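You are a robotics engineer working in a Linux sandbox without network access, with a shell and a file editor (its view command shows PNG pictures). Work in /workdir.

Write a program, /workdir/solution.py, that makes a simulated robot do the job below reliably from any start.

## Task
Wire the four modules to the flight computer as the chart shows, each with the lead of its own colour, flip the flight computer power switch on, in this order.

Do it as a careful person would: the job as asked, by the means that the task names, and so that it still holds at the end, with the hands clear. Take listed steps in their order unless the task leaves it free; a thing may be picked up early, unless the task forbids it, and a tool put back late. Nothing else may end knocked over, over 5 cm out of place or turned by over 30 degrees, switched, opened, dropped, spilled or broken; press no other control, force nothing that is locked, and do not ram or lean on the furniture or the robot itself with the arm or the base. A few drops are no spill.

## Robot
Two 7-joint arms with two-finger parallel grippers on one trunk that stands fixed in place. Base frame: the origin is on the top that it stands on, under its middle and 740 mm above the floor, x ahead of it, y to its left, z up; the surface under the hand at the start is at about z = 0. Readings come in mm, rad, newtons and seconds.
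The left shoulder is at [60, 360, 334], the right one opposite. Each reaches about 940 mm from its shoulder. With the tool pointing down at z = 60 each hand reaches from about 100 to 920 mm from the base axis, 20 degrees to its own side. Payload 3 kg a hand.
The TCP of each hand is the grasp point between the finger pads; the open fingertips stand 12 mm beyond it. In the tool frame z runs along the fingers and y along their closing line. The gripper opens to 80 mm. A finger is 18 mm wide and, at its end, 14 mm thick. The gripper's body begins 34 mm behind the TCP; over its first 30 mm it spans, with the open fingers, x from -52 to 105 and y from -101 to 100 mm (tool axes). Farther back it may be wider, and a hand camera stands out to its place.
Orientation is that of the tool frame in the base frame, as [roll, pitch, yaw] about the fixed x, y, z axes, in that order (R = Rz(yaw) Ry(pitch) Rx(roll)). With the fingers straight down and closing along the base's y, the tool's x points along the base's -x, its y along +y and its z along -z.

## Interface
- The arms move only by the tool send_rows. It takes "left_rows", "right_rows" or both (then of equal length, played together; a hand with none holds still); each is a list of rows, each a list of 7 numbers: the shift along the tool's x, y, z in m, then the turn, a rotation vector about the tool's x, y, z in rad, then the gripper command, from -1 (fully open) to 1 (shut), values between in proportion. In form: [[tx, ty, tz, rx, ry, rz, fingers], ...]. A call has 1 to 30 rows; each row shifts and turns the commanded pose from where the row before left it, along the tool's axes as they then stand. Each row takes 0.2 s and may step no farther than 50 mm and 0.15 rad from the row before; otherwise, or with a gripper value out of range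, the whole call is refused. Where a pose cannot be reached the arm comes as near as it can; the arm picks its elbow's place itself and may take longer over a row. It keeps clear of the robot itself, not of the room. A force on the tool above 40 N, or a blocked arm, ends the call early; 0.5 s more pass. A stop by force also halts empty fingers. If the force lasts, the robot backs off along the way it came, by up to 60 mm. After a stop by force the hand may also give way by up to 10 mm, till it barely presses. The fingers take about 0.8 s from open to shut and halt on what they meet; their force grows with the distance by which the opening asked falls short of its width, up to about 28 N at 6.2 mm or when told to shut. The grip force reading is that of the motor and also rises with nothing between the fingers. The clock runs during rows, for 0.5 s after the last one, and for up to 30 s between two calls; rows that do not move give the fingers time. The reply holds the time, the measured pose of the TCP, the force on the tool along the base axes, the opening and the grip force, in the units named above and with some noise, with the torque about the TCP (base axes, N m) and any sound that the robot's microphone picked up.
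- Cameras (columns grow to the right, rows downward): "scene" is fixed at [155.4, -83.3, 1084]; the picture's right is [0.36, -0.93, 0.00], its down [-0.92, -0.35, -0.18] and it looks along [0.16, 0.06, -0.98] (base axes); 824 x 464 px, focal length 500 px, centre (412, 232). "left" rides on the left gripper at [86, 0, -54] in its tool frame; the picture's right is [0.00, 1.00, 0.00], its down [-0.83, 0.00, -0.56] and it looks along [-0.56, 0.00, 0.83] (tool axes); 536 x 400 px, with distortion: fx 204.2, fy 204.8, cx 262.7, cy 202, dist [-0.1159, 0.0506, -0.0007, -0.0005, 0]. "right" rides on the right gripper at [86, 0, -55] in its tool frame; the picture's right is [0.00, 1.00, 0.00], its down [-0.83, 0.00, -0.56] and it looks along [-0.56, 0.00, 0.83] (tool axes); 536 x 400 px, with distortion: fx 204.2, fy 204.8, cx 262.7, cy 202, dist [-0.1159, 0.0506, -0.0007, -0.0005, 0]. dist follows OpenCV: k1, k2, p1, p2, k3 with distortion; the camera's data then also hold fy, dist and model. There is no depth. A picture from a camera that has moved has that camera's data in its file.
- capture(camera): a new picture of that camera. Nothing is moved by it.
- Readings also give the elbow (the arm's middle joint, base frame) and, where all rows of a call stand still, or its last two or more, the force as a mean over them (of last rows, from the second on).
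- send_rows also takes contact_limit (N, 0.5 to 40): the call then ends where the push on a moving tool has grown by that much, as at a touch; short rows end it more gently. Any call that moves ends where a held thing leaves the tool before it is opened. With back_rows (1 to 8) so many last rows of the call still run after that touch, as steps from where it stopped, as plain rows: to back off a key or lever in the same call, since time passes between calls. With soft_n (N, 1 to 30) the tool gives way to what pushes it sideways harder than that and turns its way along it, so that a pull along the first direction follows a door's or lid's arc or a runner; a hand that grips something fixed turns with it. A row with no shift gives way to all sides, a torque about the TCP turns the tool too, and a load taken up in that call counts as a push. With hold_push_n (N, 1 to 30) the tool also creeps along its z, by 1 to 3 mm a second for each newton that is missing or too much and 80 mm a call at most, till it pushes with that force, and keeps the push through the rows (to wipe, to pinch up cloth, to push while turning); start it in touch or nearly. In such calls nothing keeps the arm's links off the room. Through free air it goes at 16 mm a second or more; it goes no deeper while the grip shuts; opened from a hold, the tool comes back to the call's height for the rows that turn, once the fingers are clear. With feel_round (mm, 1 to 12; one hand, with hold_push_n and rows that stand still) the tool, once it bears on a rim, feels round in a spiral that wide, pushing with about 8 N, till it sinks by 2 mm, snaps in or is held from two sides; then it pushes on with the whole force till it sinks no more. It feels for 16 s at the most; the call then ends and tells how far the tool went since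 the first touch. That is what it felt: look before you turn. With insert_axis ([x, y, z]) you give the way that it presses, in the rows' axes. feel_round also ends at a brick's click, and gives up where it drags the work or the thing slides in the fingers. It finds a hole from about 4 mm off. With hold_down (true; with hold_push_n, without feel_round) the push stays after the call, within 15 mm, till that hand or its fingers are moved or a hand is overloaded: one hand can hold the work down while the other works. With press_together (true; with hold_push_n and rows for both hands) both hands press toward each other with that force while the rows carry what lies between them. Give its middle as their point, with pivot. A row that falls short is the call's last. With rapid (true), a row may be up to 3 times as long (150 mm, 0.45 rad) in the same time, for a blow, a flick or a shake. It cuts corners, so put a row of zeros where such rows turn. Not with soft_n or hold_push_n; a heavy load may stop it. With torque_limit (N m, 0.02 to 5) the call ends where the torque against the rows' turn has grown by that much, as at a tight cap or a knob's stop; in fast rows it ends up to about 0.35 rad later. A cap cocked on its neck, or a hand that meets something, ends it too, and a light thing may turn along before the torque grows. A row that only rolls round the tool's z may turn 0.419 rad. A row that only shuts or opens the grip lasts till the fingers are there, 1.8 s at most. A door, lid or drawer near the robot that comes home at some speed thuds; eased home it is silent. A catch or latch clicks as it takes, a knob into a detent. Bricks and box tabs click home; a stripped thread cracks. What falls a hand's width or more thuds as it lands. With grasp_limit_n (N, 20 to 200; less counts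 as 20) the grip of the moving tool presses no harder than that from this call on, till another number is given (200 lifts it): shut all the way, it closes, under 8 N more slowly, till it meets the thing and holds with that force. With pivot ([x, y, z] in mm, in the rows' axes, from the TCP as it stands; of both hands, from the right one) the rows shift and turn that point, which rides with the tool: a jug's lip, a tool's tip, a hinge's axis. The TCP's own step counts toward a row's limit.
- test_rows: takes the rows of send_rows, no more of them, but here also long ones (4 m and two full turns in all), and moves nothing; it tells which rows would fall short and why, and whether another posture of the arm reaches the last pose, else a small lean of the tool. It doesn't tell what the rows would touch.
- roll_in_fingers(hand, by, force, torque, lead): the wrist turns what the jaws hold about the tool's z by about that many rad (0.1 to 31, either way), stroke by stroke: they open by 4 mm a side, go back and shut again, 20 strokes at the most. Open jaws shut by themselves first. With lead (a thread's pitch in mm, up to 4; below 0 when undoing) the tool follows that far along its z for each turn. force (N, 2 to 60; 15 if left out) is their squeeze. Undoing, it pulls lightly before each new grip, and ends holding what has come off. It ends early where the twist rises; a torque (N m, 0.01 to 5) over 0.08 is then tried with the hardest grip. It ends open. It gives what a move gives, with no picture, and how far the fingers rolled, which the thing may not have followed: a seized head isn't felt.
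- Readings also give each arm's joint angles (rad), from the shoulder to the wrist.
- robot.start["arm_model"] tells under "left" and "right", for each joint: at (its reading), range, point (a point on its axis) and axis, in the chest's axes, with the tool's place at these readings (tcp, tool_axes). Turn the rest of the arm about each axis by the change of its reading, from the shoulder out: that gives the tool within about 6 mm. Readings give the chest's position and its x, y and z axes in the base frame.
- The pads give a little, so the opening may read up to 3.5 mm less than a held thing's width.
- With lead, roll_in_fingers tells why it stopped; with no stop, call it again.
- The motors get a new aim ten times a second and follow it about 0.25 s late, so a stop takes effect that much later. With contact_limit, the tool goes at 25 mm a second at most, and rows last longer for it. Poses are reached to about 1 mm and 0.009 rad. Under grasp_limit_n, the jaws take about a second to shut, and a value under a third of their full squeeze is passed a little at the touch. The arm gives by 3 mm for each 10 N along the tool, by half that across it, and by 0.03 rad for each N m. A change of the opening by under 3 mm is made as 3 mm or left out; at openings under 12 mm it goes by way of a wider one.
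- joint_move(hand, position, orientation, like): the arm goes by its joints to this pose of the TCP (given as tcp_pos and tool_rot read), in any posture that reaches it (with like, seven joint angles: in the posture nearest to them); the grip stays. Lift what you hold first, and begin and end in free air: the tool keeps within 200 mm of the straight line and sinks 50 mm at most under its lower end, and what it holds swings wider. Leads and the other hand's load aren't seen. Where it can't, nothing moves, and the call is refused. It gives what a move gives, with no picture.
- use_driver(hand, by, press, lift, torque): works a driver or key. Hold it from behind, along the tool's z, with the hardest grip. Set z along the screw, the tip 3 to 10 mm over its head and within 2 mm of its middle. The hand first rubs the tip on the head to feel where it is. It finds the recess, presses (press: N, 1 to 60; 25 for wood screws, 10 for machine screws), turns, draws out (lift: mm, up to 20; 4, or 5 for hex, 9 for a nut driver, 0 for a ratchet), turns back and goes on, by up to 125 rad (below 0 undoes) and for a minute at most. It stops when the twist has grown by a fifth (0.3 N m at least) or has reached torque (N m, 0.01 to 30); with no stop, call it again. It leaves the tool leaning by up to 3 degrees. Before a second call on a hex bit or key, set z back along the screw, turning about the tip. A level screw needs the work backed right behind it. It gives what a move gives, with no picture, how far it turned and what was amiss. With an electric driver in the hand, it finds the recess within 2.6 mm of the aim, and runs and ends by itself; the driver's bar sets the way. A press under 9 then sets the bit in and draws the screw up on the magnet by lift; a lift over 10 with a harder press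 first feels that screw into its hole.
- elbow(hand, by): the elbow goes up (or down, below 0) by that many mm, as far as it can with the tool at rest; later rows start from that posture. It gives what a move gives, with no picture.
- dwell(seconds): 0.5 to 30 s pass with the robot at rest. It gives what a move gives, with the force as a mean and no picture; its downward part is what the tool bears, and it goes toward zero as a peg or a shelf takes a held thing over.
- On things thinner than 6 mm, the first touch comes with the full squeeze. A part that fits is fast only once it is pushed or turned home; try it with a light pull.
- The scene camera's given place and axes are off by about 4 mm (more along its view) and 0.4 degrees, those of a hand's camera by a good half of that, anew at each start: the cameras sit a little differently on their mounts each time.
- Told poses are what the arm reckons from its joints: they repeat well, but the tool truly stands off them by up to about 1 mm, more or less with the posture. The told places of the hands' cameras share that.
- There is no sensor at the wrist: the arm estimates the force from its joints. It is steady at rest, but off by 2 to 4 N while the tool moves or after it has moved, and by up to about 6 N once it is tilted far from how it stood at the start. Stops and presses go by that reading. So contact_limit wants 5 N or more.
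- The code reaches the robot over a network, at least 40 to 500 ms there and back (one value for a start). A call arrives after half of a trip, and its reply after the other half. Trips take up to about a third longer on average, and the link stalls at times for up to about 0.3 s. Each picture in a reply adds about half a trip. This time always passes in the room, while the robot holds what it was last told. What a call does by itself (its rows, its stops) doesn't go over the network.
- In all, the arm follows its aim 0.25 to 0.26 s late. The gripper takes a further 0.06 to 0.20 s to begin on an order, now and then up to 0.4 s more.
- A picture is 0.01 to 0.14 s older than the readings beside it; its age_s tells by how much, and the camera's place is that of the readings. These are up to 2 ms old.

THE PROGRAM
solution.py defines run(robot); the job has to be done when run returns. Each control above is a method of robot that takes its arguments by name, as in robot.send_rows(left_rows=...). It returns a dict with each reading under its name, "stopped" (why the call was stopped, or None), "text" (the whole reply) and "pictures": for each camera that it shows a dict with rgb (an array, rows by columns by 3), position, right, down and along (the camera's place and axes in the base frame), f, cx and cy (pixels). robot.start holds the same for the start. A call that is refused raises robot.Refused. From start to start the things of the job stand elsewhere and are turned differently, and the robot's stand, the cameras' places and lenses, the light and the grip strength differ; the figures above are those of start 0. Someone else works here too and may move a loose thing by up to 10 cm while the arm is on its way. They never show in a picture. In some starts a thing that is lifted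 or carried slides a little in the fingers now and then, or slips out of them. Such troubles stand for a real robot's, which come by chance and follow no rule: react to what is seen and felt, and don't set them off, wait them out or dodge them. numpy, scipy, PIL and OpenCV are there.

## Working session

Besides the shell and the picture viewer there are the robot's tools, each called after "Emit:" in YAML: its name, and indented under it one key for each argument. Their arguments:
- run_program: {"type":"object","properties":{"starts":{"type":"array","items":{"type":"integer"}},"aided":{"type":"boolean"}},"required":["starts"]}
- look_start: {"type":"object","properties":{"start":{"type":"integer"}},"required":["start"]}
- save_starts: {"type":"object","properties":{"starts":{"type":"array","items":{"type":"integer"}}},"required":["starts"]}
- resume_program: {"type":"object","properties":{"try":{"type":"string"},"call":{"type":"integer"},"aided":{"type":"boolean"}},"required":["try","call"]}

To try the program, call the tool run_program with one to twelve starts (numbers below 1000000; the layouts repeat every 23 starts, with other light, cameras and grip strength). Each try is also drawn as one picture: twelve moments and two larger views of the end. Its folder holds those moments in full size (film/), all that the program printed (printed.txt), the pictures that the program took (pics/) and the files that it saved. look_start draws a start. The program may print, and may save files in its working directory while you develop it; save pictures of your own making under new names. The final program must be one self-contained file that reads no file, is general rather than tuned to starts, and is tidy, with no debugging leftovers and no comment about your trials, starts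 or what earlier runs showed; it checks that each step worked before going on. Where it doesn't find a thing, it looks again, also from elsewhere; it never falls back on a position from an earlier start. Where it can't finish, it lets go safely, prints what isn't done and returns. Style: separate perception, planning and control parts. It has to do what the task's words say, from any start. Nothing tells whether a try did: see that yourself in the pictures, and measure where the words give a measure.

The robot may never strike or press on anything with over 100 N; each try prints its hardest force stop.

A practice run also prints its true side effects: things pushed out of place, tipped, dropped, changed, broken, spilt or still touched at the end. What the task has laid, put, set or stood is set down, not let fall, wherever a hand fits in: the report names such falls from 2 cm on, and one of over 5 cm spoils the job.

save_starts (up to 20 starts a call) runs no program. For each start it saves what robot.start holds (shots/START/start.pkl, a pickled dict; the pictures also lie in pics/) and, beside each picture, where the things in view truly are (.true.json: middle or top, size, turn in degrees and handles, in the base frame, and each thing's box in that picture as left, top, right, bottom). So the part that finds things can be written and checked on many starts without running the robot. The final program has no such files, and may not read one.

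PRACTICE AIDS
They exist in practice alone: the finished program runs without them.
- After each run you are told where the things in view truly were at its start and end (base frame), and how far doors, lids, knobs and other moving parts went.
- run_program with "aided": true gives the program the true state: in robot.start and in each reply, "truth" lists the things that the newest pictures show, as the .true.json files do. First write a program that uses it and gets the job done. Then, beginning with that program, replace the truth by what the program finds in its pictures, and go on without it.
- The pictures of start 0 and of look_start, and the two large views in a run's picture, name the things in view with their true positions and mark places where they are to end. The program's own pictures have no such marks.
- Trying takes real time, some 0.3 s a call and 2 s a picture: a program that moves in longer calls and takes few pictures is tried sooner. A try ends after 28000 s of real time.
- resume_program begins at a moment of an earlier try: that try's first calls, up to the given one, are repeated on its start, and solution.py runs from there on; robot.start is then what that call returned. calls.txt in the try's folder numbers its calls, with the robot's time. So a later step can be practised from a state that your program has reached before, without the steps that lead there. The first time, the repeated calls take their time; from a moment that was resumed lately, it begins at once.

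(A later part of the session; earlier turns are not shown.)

```bash
cd /workdir && cat src/d_planning.py
```

```text
# =============================================================================================
# Planning
# =============================================================================================

CARRY_Z = 58.0          # the hand's height with a plug: over the leads, yet a short way to fall
CARRY_LEAN = -0.2       # so the camera sees the held plug against the table
STAND_OFF = 100.0       # how far before the rig a plug is carried
CLEARANCE = 4.0         # the least gap between the hand and the rig
CAUGHT_DEPTH = -15.0    # a plug that lies deeper reaches in between the modules
WORTH_CLEARING = 70.0   # the least gain for which a lead is laid aside
MOST_CLEARING = 26      # after so many moves, the leads are wired as they lie


@dataclass
class Socket:
    name: str
    colour: str
    y: float
    on_module: bool
    filled: bool = False

    @property
    def seat(self):
        """The pose, in the rig's frame, of a plug that is home."""
        return Frame((-PLUG_HALF[0], self.y, SOCKET_Z))


def filled_box(corners, step):
    """Points on the faces of the box round these corners."""
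    low, high = corners.min(0), corners.max(0)
    points = box(*[np.linspace(a, b, int((b - a) / step) + 2) for a, b in zip(low, high)])
    return points[(np.isclose(points, low) | np.isclose(points, high)).any(1)]


@lru_cache
def hand_points(opening):
    fingers = finger_parts(opening)
    return np.concatenate([filled_box(part, 10) for part in [PALM] + HAND_FITTINGS]
                          + [filled_box(tip, 5) for tip in fingers[:2]] + fingers)


@dataclass
class Rig:
    frame: Frame
    sockets: list

    def pair(self, colour):
        return sorted((socket for socket in self.sockets if socket.colour == colour), key=lambda socket: socket.y)

    def span(self, colour):
        return round(np.ptp([socket.y for socket in self.pair(colour)]), -1)

    def seats(self, colour):
        """The poses of the plugs of this colour that are home."""
        return [self.frame @ socket.seat for socket in self.pair(colour) if socket.filled]

    def tails(self, colour):
        """Where the cable leaves each of them."""
        return [seat((BOOT_END, 0, 0))[:2] for seat in self.seats(colour)]

    def unwired(self):
        """The colours still to be wired.  Taut leads go first: they end close to the rig, out of the way."""
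        return sorted((colour for colour in COLOURS if len(self.seats(colour)) < 2), key=self.span, reverse=True)

    def depth(self, point):
        """How far a point lies beyond the rig's front line."""
        return self.frame.inv((*point[:2], 0))[0]

    def boxes(self):
        """The solids of the rig and of the plugs that are home, in the rig's frame."""
        parts = [COMPUTER] + COMPUTER_TOP
        for socket in self.sockets:
            if socket.on_module:
                parts += [part + (0, socket.y, 0) for part in (MODULE, MODULE_TOP[socket.colour])]
            if socket.filled:
                parts.append(socket.seat(box(*np.outer(PLUG_HALF, (-1, 1)))))
        return parts

    def solids(self):
        return [self.frame(part) for part in self.boxes()]

    def modules(self):
        return {s.colour: [self.frame(MODULE + (0, s.y, 0))] for s in self.sockets if s.on_module}

    def clears(self, tools, opening, gap=CLEARANCE):
        """Does the hand keep clear of the rig at all of these poses?"""
        points = self.frame.inv(np.concatenate([tool(hand_points(opening)) for tool in tools]))
        points = points[points[:, 0] > -2 * PLUG_HALF[0] - gap]
        outside = [np.maximum(part.min(0) - points, points - part.max(0)) for part in self.boxes()]
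        return bool((np.linalg.norm(np.maximum(outside, 0), axis=-1) > gap).all())


def strain(sign, tools):
    """The cost of leaving the easy reach of the left (1) or right (-1) arm on the way through these poses."""
    wrists = np.array([tool((0, 0, -WRIST_BEHIND)) for tool in tools]) - SHOULDER * (1, sign, 1)
    wrists = np.concatenate([wrists[:1], *np.linspace(wrists[:-1], wrists[1:], 8)])
    reach = np.hypot(np.hypot(wrists[:, 0], wrists[:, 1]) - WRIST_INWARD, wrists[:, 2])
    excess = max(EASY_REACH[0] - reach.min(), reach.max() - EASY_REACH[1], 0)
    return 1.5 * excess + 10 * max(excess - 33, 0) + 0.05 * max(-sign * tools[-1].p[1], 0)


def approach(tool):
    """The way down to a low tool pose.  It begins far enough out for the arm to pass its own shoulder."""
    x, y = tool.p[:2]
    return [hand((max(x, 400), y, 160), tool.yaw), hand((x, y, 75), tool.yaw, CARRY_LEAN / 2)]


def lift_path(rig, tool):
    """The way of the hand up from a plug that it has taken, and back from the rig."""
    lifted = tool.at_height(CARRY_Z)
    back = lifted.shifted(rig.frame.R[:, 0] * min(-STAND_OFF - rig.depth(tool.p), 0))
    return [lifted, hand(back.p, tool.yaw, CARRY_LEAN)]


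def carry_path(rig, tool, y):
    """The way on to the place before the rig at y.  A long one tows the other plug, so it goes behind the wired leads."""
    start = rig.frame.inv(tool.p)[1]
    places = [(-STAND_OFF, y)]
    if abs(y - start) > 330 and any(s.filled and (s.y - y) * (s.y - start) < 0 for s in rig.sockets):
        places.insert(0, (-2 * STAND_OFF, 0.4 * start + 0.6 * y))
    return lift_path(rig, tool) + [rig.frame @ hand((*place, CARRY_Z), lean=CARRY_LEAN) for place in places]


@dataclass
class Grip:
    """A way to hold a plug."""
    back: float         # the pads' middle lies so far behind the plug's
    floor: float        # the fingertips stay so far above the plug's underside
    opening: float      # for coming and going
    widths: tuple       # what the opening reads when the hold is right
    play: tuple         # how far the held plug may be from where it is meant, as a twist
    lean: float = 0.0

    @property
    def tool(self):
        """The tool's pose in the plug's frame."""
        above_tips = FINGERTIP * np.cos(self.lean) + FINGER_HALF_WIDTH * abs(np.sin(self.lean))
        x = -self.back - (above_tips - 4) * np.tan(self.lean)
        return hand((x, 0, self.floor + above_tips - PLUG_HALF[2]), lean=self.lean)


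BY_BODY = Grip(8.0, 5.2, 31.0, (17.5, 20.3), (2.0, 0.3, 0.8, 0.005, 0.012, 0.01))
BY_BOOT = Grip(24.3, 2.8, 17.0, (3.8, 7.6), (2.0, 0.6, 0.6, 0.02, 0.02, 0.04))


def body_grips(*leans):
    return [replace(BY_BODY, lean=lean) for lean in leans]


def grips_for(rig, socket):
    """The grips with which a plug goes into this socket; by its boot where a neighbour leaves no room."""
    pushed = rig.frame @ socket.seat.shifted((2, 0, 0))
    return [grip for grip in body_grips(0, 0.14, 0.28) if rig.clears([pushed @ grip.tool], grip.opening)] or [BY_BOOT]


def push_path(rig, socket, grip):
    return [rig.frame @ socket.seat.shifted((x, 0, 0)) @ grip.tool for x in (-25, 0)]


class Room:
    """The free room on the table round one lead."""

    def __init__(self, table, rig, colour):
        self.rig, self.colour = rig, colour
        others = [c for c in COLOURS if c != colour]
        self.to_cables = table.distance_to(np.any([table.tints[c] > 0.85 for c in others], axis=0))
        self.to_plugs = table.distance_to(np.any([table.thick[c] for c in others], axis=0))

    @staticmethod
    def footprint(tool, opening):
        """Points of the table that the fingers stand on or sweep as they close."""
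        reach = opening / 2 + FINGER_THICKNESS
        return tool(box(np.linspace(-9, 9, 5), np.linspace(-reach, reach, 15), (FINGERTIP,)))

    def suits(self, pose, grip):
        """Can a plug that lies here be taken with this grip?"""
        tool = pose @ grip.tool
        fingers = self.footprint(tool, grip.opening)
        return (self.to_plugs(fingers).min() > 2
                and self.to_cables(pose(box((-12, -6, 0, 6, 12), (-6, 0, 6), (0,)))).min() > 2
                and (grip.floor > 2 * CABLE_RADIUS or self.to_cables(fingers).min() > 1.5)
                and self.rig.clears([tool, approach(tool)[-1]], grip.opening))

    def crowding(self, pose):
        """The cost of a plug's lying here: 0 with room all round."""
        tool = pose @ BY_BODY.tool
        points = np.r_[self.footprint(tool, BY_BODY.opening), pose(box((-30, 22), (-8, 8), (0,)))]
        palm = self.rig.frame.inv(tool(PALM))[:, 0].max()
        return (3 * max(12 - self.to_cables(points).min(), 0) + 4 * max(18 - self.to_plugs(points).min(), 0)
                + 4 * max(palm + 22, 0))

    def within_tether(self, point, used=0.0):
        """Does the cable, less a used length, reach this point from the plug that is home?"""
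        return all(np.linalg.norm(point[:2] - tail) < CABLE_LENGTH - used for tail in self.rig.tails(self.colour))

    def side(self, socket):
        """The direction from the lead's other socket to this one."""
        return self.rig.frame.R[:2, 1] * (1 if socket is self.rig.pair(self.colour)[1] else -1)

    def overtaking(self, lead, socket, point):
        """How far the start of the lead, brought to this point, has passed its other end: that twists it."""
        return np.maximum(50 - (point[..., :2] - lead.cable[-1]) @ self.side(socket), 0)

    def unfitness(self, spot, grip):
        """The cost of setting a plug down here.  Its cable turns it, so it has to suit at the headings nearby too."""
        return self.crowding(spot) + 40 * sum(not self.suits(spot @ level((0, 0, 0), yaw), grip) for yaw in (-0.5, 0, 0.5))

    def spot(self, socket, used):
        """A free place near this socket to set a plug down, from where an arm can put it in."""
        frame, grip = self.rig.frame, grips_for(self.rig, socket)[0]
        there = {sign: strain(sign, push_path(self.rig, socket, grip)) for sign in (1, -1)}
        spots = [frame @ Frame((x, socket.y + y, PLUG_HALF[2]))
                 for x in np.arange(-236, -65, 14) for y in np.arange(-252, 253, 14)]

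        def cost(spot):
            tools = [spot @ grip.tool, approach(spot @ grip.tool)[-1]]
            return (0.25 * np.linalg.norm(spot.p - frame((-90, socket.y, 0))) + min(strain(sign, tools) + there[sign] for sign in there)
                    + 1e3 * (not self.within_tether(spot.p, 50))
                    + 80 * sum(np.linalg.norm(spot.p - old.p) < 30 for old in used))

        best = sorted(spots, key=lambda spot: cost(spot) + self.crowding(spot))[:60]
        return min(best, key=lambda spot: cost(spot) + self.unfitness(spot, grip))


def predict(knots, held, shifts, turns, anchored=False):
    """How a lead comes to lie when the link after the held knot is moved by each of these shifts and turns.

    The lead is taken as a chain with springy joints that slides with dry friction; points are complex numbers."""
    start = knots @ (1, 1j) * np.ones((len(shifts), 1))
    count = start.shape[1]
    follows, bends = np.tril(np.ones((count, count - 1)), -1), np.diff(np.eye(count + 1)[2:], axis=0)
    springs, friction = 4000 * bends.T @ bends, np.r_[8, np.ones(count - 2), 8]
    state, points, links = np.zeros((len(start), count + 1)), start, np.diff(start)
    for share in np.linspace(0.1, 1, 10):
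        aims = points.copy()
        aims[:, held] = start[:, held] + share * shifts @ (1, 1j)
        aims[:, held + 1] = aims[:, held] + np.diff(start)[:, held] * np.exp(1j * share * turns)
        for _ in range(3):
            weights = friction / (np.abs(points - aims) + 3)
            weights[:, [held, held + 1] + [-2, -1] * anchored] = 100
            slopes = np.concatenate([np.broadcast_to((1, 1j), (*start.shape, 2)), 1j * links[:, None] * follows], -1)
            weighted = slopes.conj().swapaxes(1, 2) * weights[:, None]
            forces = (weighted @ (points - aims)[..., None]).real + springs @ state[..., None]
            state -= np.linalg.solve((weighted @ slopes).real + springs, forces)[..., 0]
            links = np.diff(start) * np.exp(1j * state[:, 2:])
            points = start[:, :1] + state[:, :1] + 1j * state[:, 1:2] + links @ follows.T
    return np.stack([points.real, points.imag], -1)


def heading(lines):
    """Which way the first plug of each line points."""
    nose = lines[..., 0, :] - lines[..., 1, :]
    return np.arctan2(nose[..., 1], nose[..., 0])


def remoteness(points):
    """How far points of the table lie outside of the rings in which the arms work with ease."""
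    spans = np.linalg.norm(points[..., None, :] - SHOULDER[:2] * ((1, 1), (1, -1)), axis=-1)
    return np.maximum(np.abs(spans - 510) - 190, 0).min(-1)


def crossings(lines, other):
    """How often each of the lines crosses the other one."""
    def straddles(a, b):
        normals = np.diff(a, axis=-2)[..., ::-1] * (1, -1)
        sides = normals @ np.swapaxes(b, -1, -2) > (normals * a[..., :-1, :]).sum(-1, keepdims=True)
        return sides[..., 1:] != sides[..., :-1]

    return (straddles(lines, other) & np.swapaxes(straddles(other, lines), -1, -2)).sum((-1, -2))


class Layout:
    """How the loose leads, given in the order of their wiring, are in each other's way.

    A lead that is pulled from under another takes that along or pulls its plugs out.  So the leads are
    first laid apart, the uppermost first, and none is left where an earlier one will come to lie."""
    MARGIN = 35.0

    def __init__(self, rig, leads):
        self.rig, self.leads = rig, leads
        self.sweeps = {colour: self.sweep(colour) for colour in leads}

    def sweep(self, colour):
        """The part of the table that a lead passes over as it is wired, as the half-planes that bound it."""
        low, high = (socket.y for socket in self.rig.pair(colour))
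        sag, angles = 0.44 * np.sqrt(max(CABLE_LENGTH ** 2 - (high - low) ** 2, 0)), np.linspace(0, np.pi, 9)
        bow = np.c_[-38 - sag * np.sin(angles), (high + low + (high - low + 20) * np.cos(angles)) / 2, 0 * angles]
        lines = [self.rig.frame(np.r_[bow, bow * (0, 1, 0)])[:, :2], self.leads[colour].line]
        if not self.rig.seats(colour):
            for lead, socket in pairings(self.rig, self.leads[colour], colour):
                lines += list(self.carried(lead.knots, self.rig.frame([socket.seat.p])[:, :2]))
        return ConvexHull(np.concatenate(lines)).equations

    def awkwardness(self, lines):
        """The cost of each line's first half: near the table's edge, or with a plug that is hard to take."""
        frame = self.rig.frame
        local = (lines[:, :11] - frame.p[:2]) @ frame.R[:2, :2]
        to_cable = np.linalg.norm(lines[:, 4:, None] - lines[:, None, :2], axis=-1).min((1, 2))
        return (2 * np.maximum(np.abs(local[..., 1]) - 550, 0).max(1) + 0.5 * np.maximum(-340 - local[..., 0], 0).max(1)
                + 3 * np.clip(local[:, 0, 0] + 45, 0, 80) + 3 * np.maximum(40 - to_cable, 0) + 2 * remoteness(lines[:, 0])
                + 80 * np.maximum(np.abs(wrap(heading(lines) - frame.yaw)) - 1, 0) ** 2)

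    def mess(self, colour, lines):
        """The cost of this lead's lying along each of these lines of knots."""
        own, order = self.leads[colour], list(self.leads)
        cost, depth = self.awkwardness(lines) + self.awkwardness(lines[:, ::-1]), np.zeros(lines.shape[:2])
        for other_colour, other in self.leads.items():
            if other_colour != colour:
                count = crossings(lines, other.knots)
                passes_under = np.count_nonzero(np.diff(own.lies_under(other).astype(int), prepend=0) > 0)
                count = np.where(count < min(passes_under, 2), count + 2, count)
                nearness = np.maximum(25 - KDTree(other.line).query(lines)[0], 0)
                cost += 150 * count + 0.6 * nearness.sum(1) + 2 * nearness[:, [0, -1]].sum(1)
            if order.index(other_colour) < order.index(colour):
                planes = self.sweeps[other_colour]
                depth = np.maximum(depth, self.MARGIN - (lines @ planes[:, :2].T + planes[:, 2]).max(-1))
        return cost + 3 * np.minimum(depth, 80).max(1) + 0.4 * depth.sum(1)

    def gains(self, colour, lead, lines):
        """How much less of a mess the lead is along each of these lines; it is not to move where it lies under another."""
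        under = np.any([lead.lies_under(other) & (c != colour) for c, other in self.leads.items()], axis=0)
        pinned = cdist(lead.cable[under], lead.knots).argmin(1)
        upset = np.linalg.norm(lines[:, pinned] - lead.knots[pinned], axis=-1).max(1, initial=0)
        return self.mess(colour, lead.knots[None]) - self.mess(colour, lines) - 8 * np.maximum(upset - 30, 0)

    def carried(self, lines, places):
        """The lines after their first plug has been set down at these places, pointing at the rig."""
        return predict(lines, 0, places - lines[..., 0, :], wrap(self.rig.frame.yaw - heading(lines)))


@dataclass
class Move:
    colour: str
    cost: float
    sign: int               # which arm
    tools: list             # the poses that it has to reach
    start: Frame


@dataclass
class Carry(Move):
    """Take a plug and put it into a socket; with no socket, or failing that, set it down on a spot."""
    grip: Grip
    socket: Socket
    spot: Frame


@dataclass
class Drag(Move):
    """Pinch a cable and draw it along, and its plug with it."""
    end: Frame


def pairings(rig, lead, colour):
    """The lead as seen from each loose end, with that end's socket; the left end takes the left socket."""
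    if rig.seats(colour):
        return [(lead.reversed(), socket) for socket in rig.pair(colour) if not socket.filled]
    return list(zip(sorted((lead, lead.reversed()), key=lambda lead: lead.cable[0] @ rig.frame.R[:2, 1]), rig.pair(colour)))


def takes(room, lead, grips):
    """Those of the grips with which the first plug of the lead can be taken."""
    plug = lead.plugs[0]
    return [grip for grip in grips if plug and not plug.on_side and room.suits(plug.level, grip)]


def plan_set_downs(room, lead, spots):
    """The ways to lay the lead's first plug on one of these spots, which come with their costs."""
    for grip, sign in itertools.product(takes(room, lead, body_grips(0, 0.28, -0.28)), (1, -1)):
        pose = lead.plugs[0].level
        there = approach(pose @ grip.tool) + [pose @ grip.tool] + lift_path(room.rig, pose @ grip.tool)
        moves = []
        for cost, spot in spots:
            tools = there + [(spot @ grip.tool).at_height(CARRY_Z), spot @ grip.tool]
            cost += 100 + 30 * abs(grip.lean) + strain(sign, tools) + 1e3 * (not room.rig.clears(tools[-1:], grip.opening))
            moves.append(Carry(room.colour, cost, sign, tools, pose, grip, None, spot))
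        yield from sorted(moves, key=lambda move: move.cost)[:1]


def plan_carries(room, lead, socket, done):
    """The ways to bring the lead's first plug to its socket, or else to a better place near that."""
    if not takes(room, lead, body_grips(0, 0.14, 0.28, -0.28) + [BY_BOOT]):
        return
    rig, pose = room.rig, lead.plugs[0].level
    spot = room.spot(socket, [pose] + [move.start for move in done if isinstance(move, Carry)])
    towing = 0.2 * max(np.linalg.norm(lead.cable[-1] - rig.frame((-STAND_OFF, socket.y, 0))[:2]) - 0.9 * CABLE_LENGTH, 0)
    yield from plan_set_downs(room, lead, [(towing, spot)])
    grips = grips_for(rig, socket)
    least = min(strain(sign, push_path(rig, socket, grips[0])) for sign in (1, -1))
    for grip, sign in itertools.product(takes(room, lead, grips), (1, -1)):
        tool = pose @ grip.tool
        tools = approach(tool) + [tool] + carry_path(rig, tool, socket.y) + push_path(rig, socket, grip)
        cost = towing + 30 * abs(grip.lean) + strain(sign, tools) - least
        yield Carry(room.colour, cost, sign, tools, pose, grip, socket, spot)


PINCH_OPENING = 18.0
PINCH_PLAY = 4.0        # how far from the middle of the fingers the cable may lie
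PINCH_RELEASE = 45.0    # a bent cable stays wedged between fingers that open less
PINCH_Z = FINGERTIP + 0.6
DRAG_Z = 34.0


def plan_pinches(room, cable):
    """The best places to pinch the cable near its start: their cost, index in the cable and tool pose."""
    pinches = []
    for k in range(3, min(len(cable) - 10, 66), 3):
        along, rest, choices = heading(cable[[k - 2, k + 2]]), np.r_[cable[:max(k - 6, 0)], cable[k + 7:]], []
        for turn, aside in itertools.product((0, -0.35, 0.35, np.pi, np.pi - 0.35, np.pi + 0.35), (0, -PINCH_PLAY, PINCH_PLAY)):
            tool = hand((*cable[k], PINCH_Z), along + turn) @ Frame((0, aside, 0))
            fingers = room.footprint(tool, PINCH_OPENING)
            free = min(room.to_cables(fingers).min(), cdist(fingers[:, :2], rest).min() - CABLE_RADIUS)
            cost = 1.5 * k + 12 * abs(np.sin(turn)) + abs(aside) + 3 * abs(tool.yaw) + 3 * max(8 - free, 0)
            if abs(tool.yaw) < 2.0 and room.to_cables(tool(box((-9, 0, 9), (-9, 0, 9), (0,)))).min() > 3:
                choices.append((cost + 400 * (free < 2), k, tool))
        choices.sort(key=lambda pinch: pinch[0])
        pinches += itertools.islice((pinch for pinch in choices if room.rig.clears([pinch[2]], PINCH_OPENING, CLEARANCE + 3)), 1)
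    return sorted(pinches, key=lambda pinch: pinch[0])[:8]


def plan_drags(room, layout, lead, socket):
    """The ways to draw the lead's first plug into the open, each with its gain."""
    rig = room.rig
    turns = np.radians(np.arange(-20, 21, 20) if rig.depth(lead.head) > CAUGHT_DEPTH else np.arange(-120, 121, 20))
    for cost, index, tool in plan_pinches(room, lead.cable):
        back, ends = heading(np.array([tool.p[:2], lead.head])), []
        for turn, way in itertools.product(turns, range(40, 221, 20)):
            goal = tool.p[:2] + way * direction(back + turn)
            last = hand((*goal, DRAG_Z), tool.yaw + np.clip(wrap(rig.frame.yaw - back - np.pi), -0.8, 0.8) * min(way / 100, 1))
            if (rig.depth(goal) > -320 and room.within_tether(goal, CABLE_STEP * index + 20)
                    and (rig.depth(goal) < -110 or rig.clears([last.at_height(PINCH_Z)], PINCH_RELEASE))):
                ends.append(last)
        if not ends:
            continue
        shifts, yaws = np.array([end.p - tool.p for end in ends])[:, :2], np.array([end.yaw for end in ends])
        held = np.linalg.norm(lead.knots[:-1] + lead.knots[1:] - 2 * tool.p[:2], axis=1).argmin()
        lines = predict(lead.knots, held, shifts, wrap(yaws - tool.yaw), bool(rig.seats(room.colour)))
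        gains = layout.gains(room.colour, lead, lines)
        costs = (170 + cost + 0.3 * np.linalg.norm(shifts, axis=1) + room.overtaking(lead, socket, lines[:, 0])
                 + 12 * wrap(heading(lines) - rig.frame.yaw) ** 2 + 2 * np.maximum(30 - np.linalg.norm(lines[:, 0] - lead.head, axis=1), 0)
                 + [room.crowding(level((*line[0], PLUG_HALF[2]), heading(line))) for line in lines])
        for sign in (1, -1):
            drags = []
            for k in np.argsort(costs - 0.3 * gains)[:30]:
                tools = approach(tool) + [tool, tool.at_height(DRAG_Z), ends[k], approach(ends[k])[-1]]
                drags.append((Drag(room.colour, costs[k] + strain(sign, tools), sign, tools, tool, ends[k]), gains[k]))
            yield min(drags, key=lambda drag: drag[0].cost - 0.3 * drag[1])


def effort(lines, places):
    """The cost of taking the first plug of the lines to these places; a cable that is pushed goes astray."""
    shifts = places - lines[..., 0, :]
    return 0.2 * np.linalg.norm(shifts, axis=1) + 1.5 * np.maximum(-(shifts * direction(heading(lines))).sum(1) - 40, 0)


def plan_clearing(room, layout, lead, socket):
    """The spots where the lead's first plug is less in the way, maybe once the other is laid beside it; with their costs."""
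    frame = room.rig.frame
    places = frame(box(np.arange(-265, -60, 25), np.arange(-525, 526, 25), (0,)))[:, :2]
    places = places[(room.overtaking(lead, socket, places) == 0) & (remoteness(places) < 25)
                    & (np.linalg.norm(places - lead.knots[-1], axis=1) < CABLE_LENGTH + 50)]
    if not len(places):
        return []
    lines, beside = layout.carried(lead.knots, places), places - 110 * room.side(socket)
    gains, later = (layout.gains(room.colour, lead, some) for some in (lines, layout.carried(lines[:, ::-1], beside)[:, ::-1]))
    later = 0.8 * later + 0.2 * gains - 100 - effort(lines[:, ::-1], beside)
    costs = effort(lead.knots, places) - np.where(np.linalg.norm(places - lead.head, axis=1) > 60, np.maximum(gains, later), gains)
    spots = [(costs[k], Frame((*places[k], PLUG_HALF[2]), frame.R)) for k in np.argsort(costs)[:60] if costs[k] < -WORTH_CLEARING]
    return [(cost + room.unfitness(spot, BY_BODY), spot) for cost, spot in spots]


def plan_moves(table, rig, leads, done):
    """All moves that bring the job on, the best first; the leads come in the order of their wiring.

    Leads are laid apart before the first of them is wired.  A plug between the modules is drawn out before
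    another move can jam it there.  Of two ends, one that need not pass the other is put in first."""
    layout, ranked = Layout(rig, leads), []
    for place, (colour, whole_lead) in enumerate(leads.items()):
        room, ends = Room(table, rig, colour), pairings(rig, whole_lead, colour)
        caught = [rig.depth(lead.head) > CAUGHT_DEPTH for lead, _ in ends]
        for (lead, socket), is_caught in zip(ends, caught):
            waits = 2000 * (any(caught) and not is_caught)
            clearing = len(done) < MOST_CLEARING and len(ends) == 2 and lead.whole
            spots = plan_clearing(room, layout, lead, socket) if clearing else []
            set_downs = list(plan_set_downs(room, lead, spots))
            ranked += [(move.cost - 500 + waits, move) for move in set_downs if move.cost < 170]
            barred = clearing and not set_downs and (is_caught or spots)
            drags = list(plan_drags(room, layout, lead, socket)) if place == 0 or barred else []
            ranked += [(move.cost - 700 - gain + waits, move) for move, gain in drags if barred]
            if place == 0:
                waits += 600 * (room.overtaking(lead, socket, rig.frame(socket.seat.p)) > 0 and not is_caught)
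                ranked += [(move.cost - 0.3 * min(gain, 0) + waits, move) for move, gain in drags]
                ranked += [(move.cost + waits, move) for move in plan_carries(room, lead, socket, done)]

    def repeats(move):
        return sum(type(old) is type(move) and np.linalg.norm(old.start.p - move.start.p) < 8 for old in done)

    return [move for _, move in sorted(ranked, key=lambda entry: entry[0] + 300 * repeats(entry[1]))]
```

```bash
cd /workdir && cat src/e_control.py
```

```text
# =============================================================================================
# Control
# =============================================================================================

PULL_LIMIT = 10.0       # N; about what pulls a plug out
TOUCH_LIMIT = 12.0      # N; clear of the noise in the force


class Setback(Exception):
    """A step did not work."""


class Arm:
    """One arm with its hand and camera."""

    def __init__(self, robot, side):
        self.robot, self.side = robot, side
        self.sign = 1 if side == 'left' else -1
        self.reply = robot.start
        self.upright = list(self.reading('joint angles'))
        self.aside = hand((340, 560 * self.sign, 300))      # where it waits, out of the other's way
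        self.command = FULL_OPENING
        self.taken_at = None                                # the pose at which it took what it holds
        self.opening = FULL_OPENING                         # the opening with which it lets that go
        self.mount, self.grey, self.rig_frame = np.zeros(6), None, None

    def reading(self, name):
        return self.reply[f'{self.side}_{name}']

    @property
    def pose(self):
        return Frame(self.reading('tcp_pos'), Rotation.from_euler('xyz', self.reading('tool_rot')).as_matrix())

    @property
    def width(self):
        return self.reading('grip_width')

    @property
    def twisted(self):
        return np.abs(np.array(self.reading('joint angles'))[[2, 4]]).max() > 0.8

    def heard(self, sound):
        return any(line.startswith('heard') and sound in line for line in self.reply['text'].splitlines())

    def is_at(self, pose):
        off = pose.inv @ self.pose
        return np.linalg.norm(off.p) < 5 and Rotation.from_matrix(off.R).magnitude() < 0.06

    def rows(self, poses, step=45.0, turn=0.13):
        """Rows that lead in straight lines from the present pose through these."""
        rows, last = [], self.pose
        for pose in poses:
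            rotation = Rotation.from_matrix(last.R.T @ pose.R).as_rotvec()
            count = int(max(np.linalg.norm(pose.p - last.p) / step, np.linalg.norm(rotation) / turn)) + 1
            for k in range(count):
                axes = last.R @ Rotation.from_rotvec(rotation * k / count).as_matrix()
                shift = axes.T @ (pose.p - last.p) / count / 1000
                rows.append([*map(float, shift), *map(float, rotation / count), 1 - 2 * self.command / FULL_OPENING])
            last = pose
        return rows

    def play(self, *poses, step=45.0, **options):
        """Send the hand through these poses; tells whether that went without a stop."""
        rows = self.rows(poses, step)
        for first in range(0, len(rows), 30):
            self.reply = self.robot.send_rows(**{f'{self.side}_rows': rows[first:first + 30]}, **options)
            if self.reply['stopped'] or 'out of reach' in self.reply['text']:
                return False
        return True

    def move(self, *poses, **options):
        """Go through these poses, and make up for the error of a long way; tells whether the last was reached."""
        goal = poses[-1]
        return self.play(*poses, **options) and (self.is_at(goal) or self.play(goal, **options) and self.is_at(goal))

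    def go(self, *poses, **options):
        if not self.move(*poses, **options):
            raise Setback(f'the {self.side} arm was stopped on its way')

    def settle(self, pose, tolerance=0.4):
        """Come to a pose nearby as exactly as the joints allow."""
        for _ in range(3):
            off = self.pose.inv @ pose
            twist = np.r_[off.p, Rotation.from_matrix(off.R).as_rotvec()]
            if np.abs(twist[:3]).max() < tolerance:
                break
            self.play(self.pose.nudged(0.8 * twist))

    def reaches(self, poses):
        reply = self.robot.test_rows(**{f'{self.side}_rows': self.rows(poses, 1000.0, 1.5)})
        return 'fall short' not in reply['text']

    def untwist(self, pose):
        """Go to a pose in free air by the joints, into the posture nearest to that of the start."""
        angles = Rotation.from_matrix(pose.R).as_euler('xyz')
        with suppress(self.robot.Refused):
            self.reply = self.robot.joint_move(hand=self.side, position=pose.p.tolist(),
                                               orientation=angles.tolist(), like=self.upright)

    def travel(self, pose):
        """Go to a pose in free air, by the joints if the straight way is barred."""
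        if not self.move(pose):
            self.untwist(pose)
        if not self.is_at(pose):
            raise Setback(f'the {self.side} arm found no way')

    def rise(self):
        """Come up from the table; outward first, if the arm is folded too tightly for that."""
        high, low = approach(self.pose)
        if self.pose.p[2] < 120 and not self.move(self.pose.at_height(low.p[2]), low, high):
            self.move(high.at_height(self.pose.p[2]), high, contact_limit=TOUCH_LIMIT)

    def fingers(self, opening):
        self.command = opening
        self.play(self.pose)

    def take(self, widths, opening):
        """Shut the fingers on a thing that is about so wide, and that is to be let go with this opening."""
        self.taken_at, self.opening = self.pose, opening
        self.fingers(0)
        if not widths[0] < self.width < widths[1]:
            raise Setback('the fingers did not close on the lead alone')

    def release(self):
        """Open the fingers and lift them off."""
        self.taken_at = None
        self.fingers(self.opening)
        self.play(self.pose.shifted((0, 0, 30)), step=15)

    def put_down(self, place, above=1.5):
        """Bring what the hand holds to this place and heading, lower it as it was taken, and release it."""
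        turned = level((*place.p[:2], self.pose.p[2]), place.yaw - self.taken_at.yaw) @ Frame(R=self.taken_at.R)
        if self.width > 1:
            self.move(turned, step=20, contact_limit=PULL_LIMIT)
            self.play(self.pose.at_height(self.taken_at.p[2] + above), step=4, contact_limit=TOUCH_LIMIT)
        self.release()

    def look(self, rig=None):
        view = View(self.robot.capture(camera=self.side)['pictures'][self.side], self.pose, self.width)
        if self.grey is None:
            self.grey = table_grey(view)
        if rig:
            view.modules = rig.modules()
        return view.adjust(self.mount, self.grey)


class Job:
    MOST_MOVES = 60
    MOVES_IN_TURN = 12      # after so many on one lead, the others get their turn

    def __init__(self, robot):
        self.robot = robot
        self.arms = {1: Arm(robot, 'left'), -1: Arm(robot, 'right')}
        self.rig = None
        self.switched_on = False

    # --------------------------------------------------------------------------- both arms

    def move_both(self, pose_for):
        """Bring each arm to its pose in free air, together where that works."""
        poses = {arm: pose_for(arm) for arm in self.arms.values()}
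        rows = [arm.rows([pose]) for arm, pose in poses.items()]
        count = max(map(len, rows))
        if count <= 30:
            left, right = (r + [[0.0] * 6 + r[-1][6:]] * (count - len(r)) for r in rows)
            reply = self.robot.send_rows(left_rows=left, right_rows=right)
            for arm in poses:
                arm.reply = reply
        for arm, pose in poses.items():
            if not arm.is_at(pose):
                arm.travel(pose)

    def look_down(self, frame, x, y, z=230.0, lean=-0.15):
        """A picture by each hand, from y to its own side of the frame."""
        for arm in self.arms.values():
            arm.command = FULL_OPENING
        self.move_both(lambda arm: frame @ hand((x, y * arm.sign, z), lean=lean))
        return [arm.look(self.rig) for arm in self.arms.values()]

    def park(self):
        """Set down whatever is held, and bring both hands up and aside."""
        for arm in self.arms.values():
            if arm.taken_at is not None:
                in_place = self.rig.clears([arm.pose.at_height(arm.taken_at.p[2])], arm.opening)
                arm.put_down(arm.pose if in_place else lift_path(self.rig, arm.pose)[-1])
            arm.rise()
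        with suppress(Setback):
            if not all(arm.is_at(arm.aside) for arm in self.arms.values()):
                self.move_both(lambda arm: arm.aside)
        for arm in self.arms.values():
            if arm.twisted or not arm.is_at(arm.aside):
                arm.untwist(arm.aside)

    def nearer_arm(self, point):
        return self.arms[1 if point[1] > 0 else -1]

    # ------------------------------------------------------------------ the rig and the chart

    def find_rig(self):
        self.move_both(lambda arm: arm.pose.at_height(max(arm.pose.p[2], 400)))
        self.move_both(lambda arm: hand((400, 220 * arm.sign, 400)))
        for x, y in ((400, 190), (450, 260), (340, 150), (450, 380)):
            frame = find_computer(self.look_down(Frame(), x, y))
            if frame is not None:
                break
        else:
            raise Setback('the flight computer was not found')
        self.park()
        modules, ports = {}, None
        for arm in self.arms.values():
            self.calibrate_arm(arm, frame)
            modules.update(self.find_modules(arm))
            ports = ports or self.read_chart(arm)
            self.park()
        if len(modules) < len(COLOURS) or ports is None:
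            raise Setback('a module was not found' if ports else 'the chart could not be read')
        sockets = [Socket(f'the {colour} module', colour, y, True) for colour, y in modules.items()]
        sockets += [Socket(f'port {PORTS[k]}', colour, PORT_Y[k], False) for colour, k in ports.items()]
        frames = [arm.rig_frame for arm in self.arms.values()]
        self.rig = Rig(level(np.mean([f.p for f in frames], 0), np.mean([f.yaw for f in frames])), sockets)

    def calibrate_arm(self, arm, frame):
        """Fit the arm's camera and the rig's frame, as this arm finds it, to the port labels."""
        s, views = arm.sign, []
        poses = [hand((-30, 90 * s, 150)), hand((-25, 10 * s, 125), -0.7 * s), hand((0, 0, 150), lean=-0.4),
                 hand((-25, -10 * s, 125), 0.7 * s), hand((-30, -90 * s, 150)), hand((-45, 0, 115), lean=0.12)]
        for rise in (0, 35):
            for pose in poses:
                arm.travel(frame @ pose.shifted((0, 0, rise)))
                views.append(arm.look())
            found = calibrate(views, frame, arm.grey)
            if found:
                arm.mount, arm.rig_frame = found
                note('calibrated', arm.side, arm.mount[:3], np.degrees(arm.mount[3:]), arm.rig_frame.p, np.degrees(arm.rig_frame.yaw))
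                return
        raise Setback('the port labels could not be made out')

    def find_modules(self, arm):
        """The places of the modules on this arm's side."""
        modules = {}
        for y in (250, 180, 330):
            arm.travel(arm.rig_frame @ hand((-50, y * arm.sign, 140)))
            seen = find_modules([arm.look()], arm.rig_frame)
            modules = {**{colour: place for colour, place in seen.items() if place * arm.sign > 0}, **modules}
            if len(modules) >= len(COLOURS) / 2:
                break
        return modules

    def read_chart(self, arm):
        for x, y, z in ((0, 0, 410), (-40, 60, 380), (-20, -60, 440)):
            arm.travel(arm.rig_frame @ hand((x, y * arm.sign, z), lean=0.3))
            ports = read_chart(arm.look(), arm.rig_frame)
            if ports:
                return ports
        return None

    # ------------------------------------------------------------------------ the leads

    def check_sockets(self):
        """Look whether each plug that was put in is still home: from close by where in doubt, and once all are in."""
        views, last = self.look_down(self.rig.frame, -55, 200), not self.rig.unwired()
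        doubted = [socket for socket in self.rig.sockets
                   if socket.filled and (last or not sits_at(views, socket.colour, self.rig.frame @ socket.seat, 4))]
        for arm in self.arms.values() if doubted else []:
            self.park()
            for socket in sorted(doubted, key=lambda socket: -arm.sign * socket.y):
                if self.nearer_arm(self.rig.frame(socket.seat.p)) is arm:
                    socket.filled = self.is_home(arm, socket)
        if doubted:
            self.park()
        return views

    def is_home(self, arm, socket):
        seat = arm.rig_frame @ socket.seat
        for pose in (hand((-5, 0, 120), lean=-0.3), hand((-20, 0, 85))):
            arm.travel(seat @ pose)
            if sits_at([arm.look(self.rig)], socket.colour, seat, 2.5):
                return True
        return False

    def trace(self, colours, views, doubts):
        """Map the table and trace these leads, with more pictures until all of them show."""
        frame = self.rig.frame
        further = [(-165, 220, 240, -0.35), (-60, 420, 200), (-60, 140, 170)]
        for count, place in enumerate(further):
            views = views + self.look_down(frame, *place)
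            table = TableMap(views, self.rig.solids(), (30, frame.p[0] + 110), frame.p[1] + (-620, 620))
            leads = {colour: table.lead(colour, self.rig.seats(colour)) for colour in colours}
            if count >= doubts and all(lead and lead.whole for lead in leads.values()):
                break
        for colour, lead in leads.items(): note('lead', colour, lead and (len(lead.cable) * 5, lead.whole, [p and (p.pose.p[:2].round().tolist(), round(np.degrees(p.pose.yaw)), round(float(p.quality), 2), p.on_side) for p in lead.plugs]))
        if leads[colours[0]] is None:
            raise Setback(f'the {colours[0]} lead was not found')
        return table, {colour: lead for colour, lead in leads.items() if lead}

    def look_close(self, arm, near):
        """A map of the table round a point, from where the hand stands."""
        return TableMap([arm.look(self.rig)], self.rig.solids(), *(near[:2, None] + (-70, 70)))

    def pick(self, arm, colour, expected, grip):
        """Look at the plug twice on the way down and take it; gives its pose in the tool's frame."""
        arm.command = grip.opening
        arm.go(*approach(expected @ grip.tool))
        table = self.look_close(arm, expected.p)
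        room = Room(table, self.rig, colour)
        seen = [plug.level for plug in table.plugs(colour) if np.linalg.norm(plug.pose.p - expected.p) < 25]
        if not seen or not room.suits(seen[0], grip):
            raise Setback('the plug does not lie free where it was seen')
        arm.go((seen[0] @ grip.tool).shifted((0, 0, 30)), contact_limit=TOUCH_LIMIT)
        plug = measure_plug(table.views + [arm.look(self.rig)], colour, seen[0])
        note('pick', plug.pose.p, np.degrees(Rotation.from_matrix(plug.pose.R).as_euler('xyz')), plug.quality, plug.on_side)
        if plug.quality < 0.5 or plug.on_side:
            raise Setback('the plug does not lie flat')
        tool = plug.level @ grip.tool
        arm.go(tool.shifted((0, 0, 13)), contact_limit=TOUCH_LIMIT)
        arm.settle(tool.shifted((0, 0, 13)), 0.7)
        arm.go(tool, step=3, contact_limit=TOUCH_LIMIT)
        arm.settle(tool)
        held = Frame(arm.pose.inv(plug.level.p) * (1, 0, 1), grip.tool.inv.R)
        arm.take(grip.widths, grip.opening)
        return held

    def carry(self, arm, grip, tools):
        arm.go(*tools, step=20, contact_limit=PULL_LIMIT)
        if not grip.widths[0] < arm.width < grip.widths[1]:
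            raise Setback('the plug slipped from the fingers')

    def insert(self, arm, socket, grip, held):
        """Line the held plug up with its socket and push it home; tells whether it snapped in."""
        view = arm.look(self.rig)
        pose, quality = fit_plug([view], socket.colour, view.tool @ held, grip.play)
        slid = (view.tool @ held).inv @ pose
        note('held', slid.p, np.degrees(Rotation.from_matrix(slid.R).as_rotvec()), quality, arm.width)
        if quality < 0.3 or np.linalg.norm(slid.p) > 5:
            return False
        ahead, stand_off = arm.rig_frame.R[:, 0], arm.pose
        home = arm.rig_frame @ socket.seat @ pose.inv @ view.tool
        before = home.shifted(-15 * ahead)
        arm.go(before.shifted((0, 0, 6) - 12 * ahead), before, step=15, contact_limit=TOUCH_LIMIT)
        arm.settle(before, 0.3)
        if self.push_home(arm, home, ahead):
            return True
        arm.play(arm.pose.shifted(-25 * ahead), step=4)
        self.carry(arm, grip, [stand_off])
        return False

    @staticmethod
    def push_home(arm, home, ahead):
        """Push; failing that, feel for the mouth; failing that, rock the plug, which may have tipped in the fingers."""
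        axis = (home.R.T @ ahead).tolist()
        arm.play(home.shifted(8 * ahead), step=2, contact_limit=22)
        note('push', arm.heard('snap'), (arm.pose.p - home.p).round(1))
        if not arm.heard('snap'):
            arm.play(*[arm.pose] * 10, hold_push_n=22, feel_round=4, insert_axis=axis)
            note('feel', arm.heard('snap'), (arm.pose.p - home.p).round(1))
        up = 1 if arm.pose.p[2] < home.p[2] else -1
        for rise in (3 * up, 6 * up, -3 * up, -6 * up):
            if not arm.heard('snap'):
                goal = home.shifted((arm.pose.p - home.p) @ ahead * ahead + (0, 0, rise))
                arm.play(goal, goal, goal, step=1, hold_push_n=20, insert_axis=axis)
                note('rock', arm.heard('snap'), (arm.pose.p - home.p).round(1))
        return arm.heard('snap')

    def do_carry(self, arm, move):
        held = self.pick(arm, move.colour, move.start, move.grip)
        if move.socket:
            self.carry(arm, move.grip, carry_path(self.rig, arm.pose, move.socket.y))
            if self.insert(arm, move.socket, move.grip, held):
                move.socket.filled = True
                return arm.release()
        else:
            self.carry(arm, move.grip, lift_path(self.rig, arm.pose))
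        arm.put_down(move.spot @ move.grip.tool)

    def do_drag(self, arm, move):
        arm.command = PINCH_OPENING
        arm.go(*approach(move.start))
        table = self.look_close(arm, move.start.p)
        cable = move.start.inv(np.insert(table.places(table.tints[move.colour] > 1), 2, 0, axis=1))
        cable = cable[(np.abs(cable[:, :2]) < (6, 12)).all(1)]
        if len(cable) < 5:
            raise Setback('the cable is no longer where it was seen')
        aside = np.median(cable[:, 1])
        pinch = move.start @ Frame((0, aside - np.clip(aside, -PINCH_PLAY, PINCH_PLAY), 0))
        arm.go(pinch.shifted((0, 0, 20)), contact_limit=TOUCH_LIMIT)
        arm.go(pinch.shifted((0, 0, 3)), step=4, contact_limit=TOUCH_LIMIT)
        arm.play(pinch.shifted((0, 0, -2)), step=0.8, contact_limit=8)
        touching = arm.pose
        arm.play(touching.shifted((0, 0, 2.5)))
        arm.settle(touching.shifted((0, 0, 0.7)), 0.3)
        note('pinch', touching.p[2], arm.pose.p[2])
        arm.take((1.0, 6.5), PINCH_RELEASE)
        arm.move(pinch.at_height(DRAG_Z), move.end, step=15, contact_limit=PULL_LIMIT)
        arm.put_down(arm.pose, above=6)

    def wire(self):
        """Look, make the best move and look again, until all plugs are seen to be home."""
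        done, turns, doubts = [], dict.fromkeys(COLOURS, 0), 0
        for count in itertools.count():
            try:
                views = self.check_sockets()
                if not self.rig.unwired() or count == self.MOST_MOVES:
                    return
                colours = sorted(self.rig.unwired(), key=lambda colour: turns[colour] // self.MOVES_IN_TURN)
                turns[colours[0]] += 1
                table, leads = self.trace(colours, views, doubts // 2)
                self.park()
                moves = plan_moves(table, self.rig, leads, done)
                move = next((move for move in moves[:30] if self.arms[move.sign].reaches(move.tools)), None)
                if move is None:
                    raise Setback(f'the {colours[0]} lead is out of reach')
                note('MOVE', move.colour, self.arms[move.sign].side, round(move.cost), move.start.p[:2].round(), round(np.degrees(move.start.yaw)), *((move.socket.name if move.socket else move.spot.p[:2].round(), move.grip.back, move.grip.lean) if isinstance(move, Carry) else ('drag', move.end.p[:2].round())))
                turns[colours[0]] -= move.colour != colours[0]
                done.append(move)
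                (self.do_carry if isinstance(move, Carry) else self.do_drag)(self.arms[move.sign], move)
                doubts = 0
            except Setback as setback:
                note('SETBACK', setback)
                if count >= self.MOST_MOVES:
                    raise
                doubts += 1
            self.park()

    # ----------------------------------------------------------------------- the switch

    def find_switch(self, arm):
        arm.command = FULL_OPENING
        for height in (175, 210):
            views = []
            for pose in (hand((20, 0, height), -0.5), hand((20, -140, height), 0.5), hand((50, -70, height), lean=-0.3)):
                arm.travel(arm.rig_frame @ pose)
                views.append(arm.look())
            cap = find_switch(views, arm.rig_frame)
            note('switch', cap)
            if cap is not None:
                return cap
        raise Setback('the power switch was not found')

    def switch_on(self):
        """Tip the lever over with the shut fingers, and see that it stays there."""
        self.park()
        arm = self.nearer_arm(self.rig.frame(COMPUTER_TOP[1].mean(0)))
        cap = self.find_switch(arm)
        for farther in (0, 2, 4):
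            if cap[0] < SWITCH_PIVOT_X:
                arm.command = 0
                start = arm.rig_frame @ hand(cap + (-24, 0, 7))
                arm.go(start.at_height(140), start.at_height(105))
                arm.go(start, step=8, contact_limit=TOUCH_LIMIT)
                arm.play(start.shifted(arm.rig_frame.R[:, 0] * (25 + farther)), step=3, contact_limit=20)
                note('pushed', arm.rig_frame.inv(arm.pose.p), arm.heard('click'))
                arm.move(start, start.at_height(150))
                cap = self.find_switch(arm)
        self.switched_on = cap[0] > SWITCH_PIVOT_X

    def report(self):
        if self.rig is None:
            print('Not done: no lead is wired.')
        for socket in self.rig.sockets if self.rig else []:
            if not socket.filled:
                print(f'Not done: the {socket.colour} lead is not in {socket.name}.')
        print('Done: all leads are wired and the power is on.' if self.switched_on else 'Not done: the power is not on.')


def run(robot):
    job = Job(robot)
    try:
        job.find_rig()
        job.wire()
        if not job.rig.unwired():
            job.switch_on()
    except (Setback, robot.Refused) as reason:
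        print(f'Stopped: {reason}.')
    job.park()
    job.report()
```

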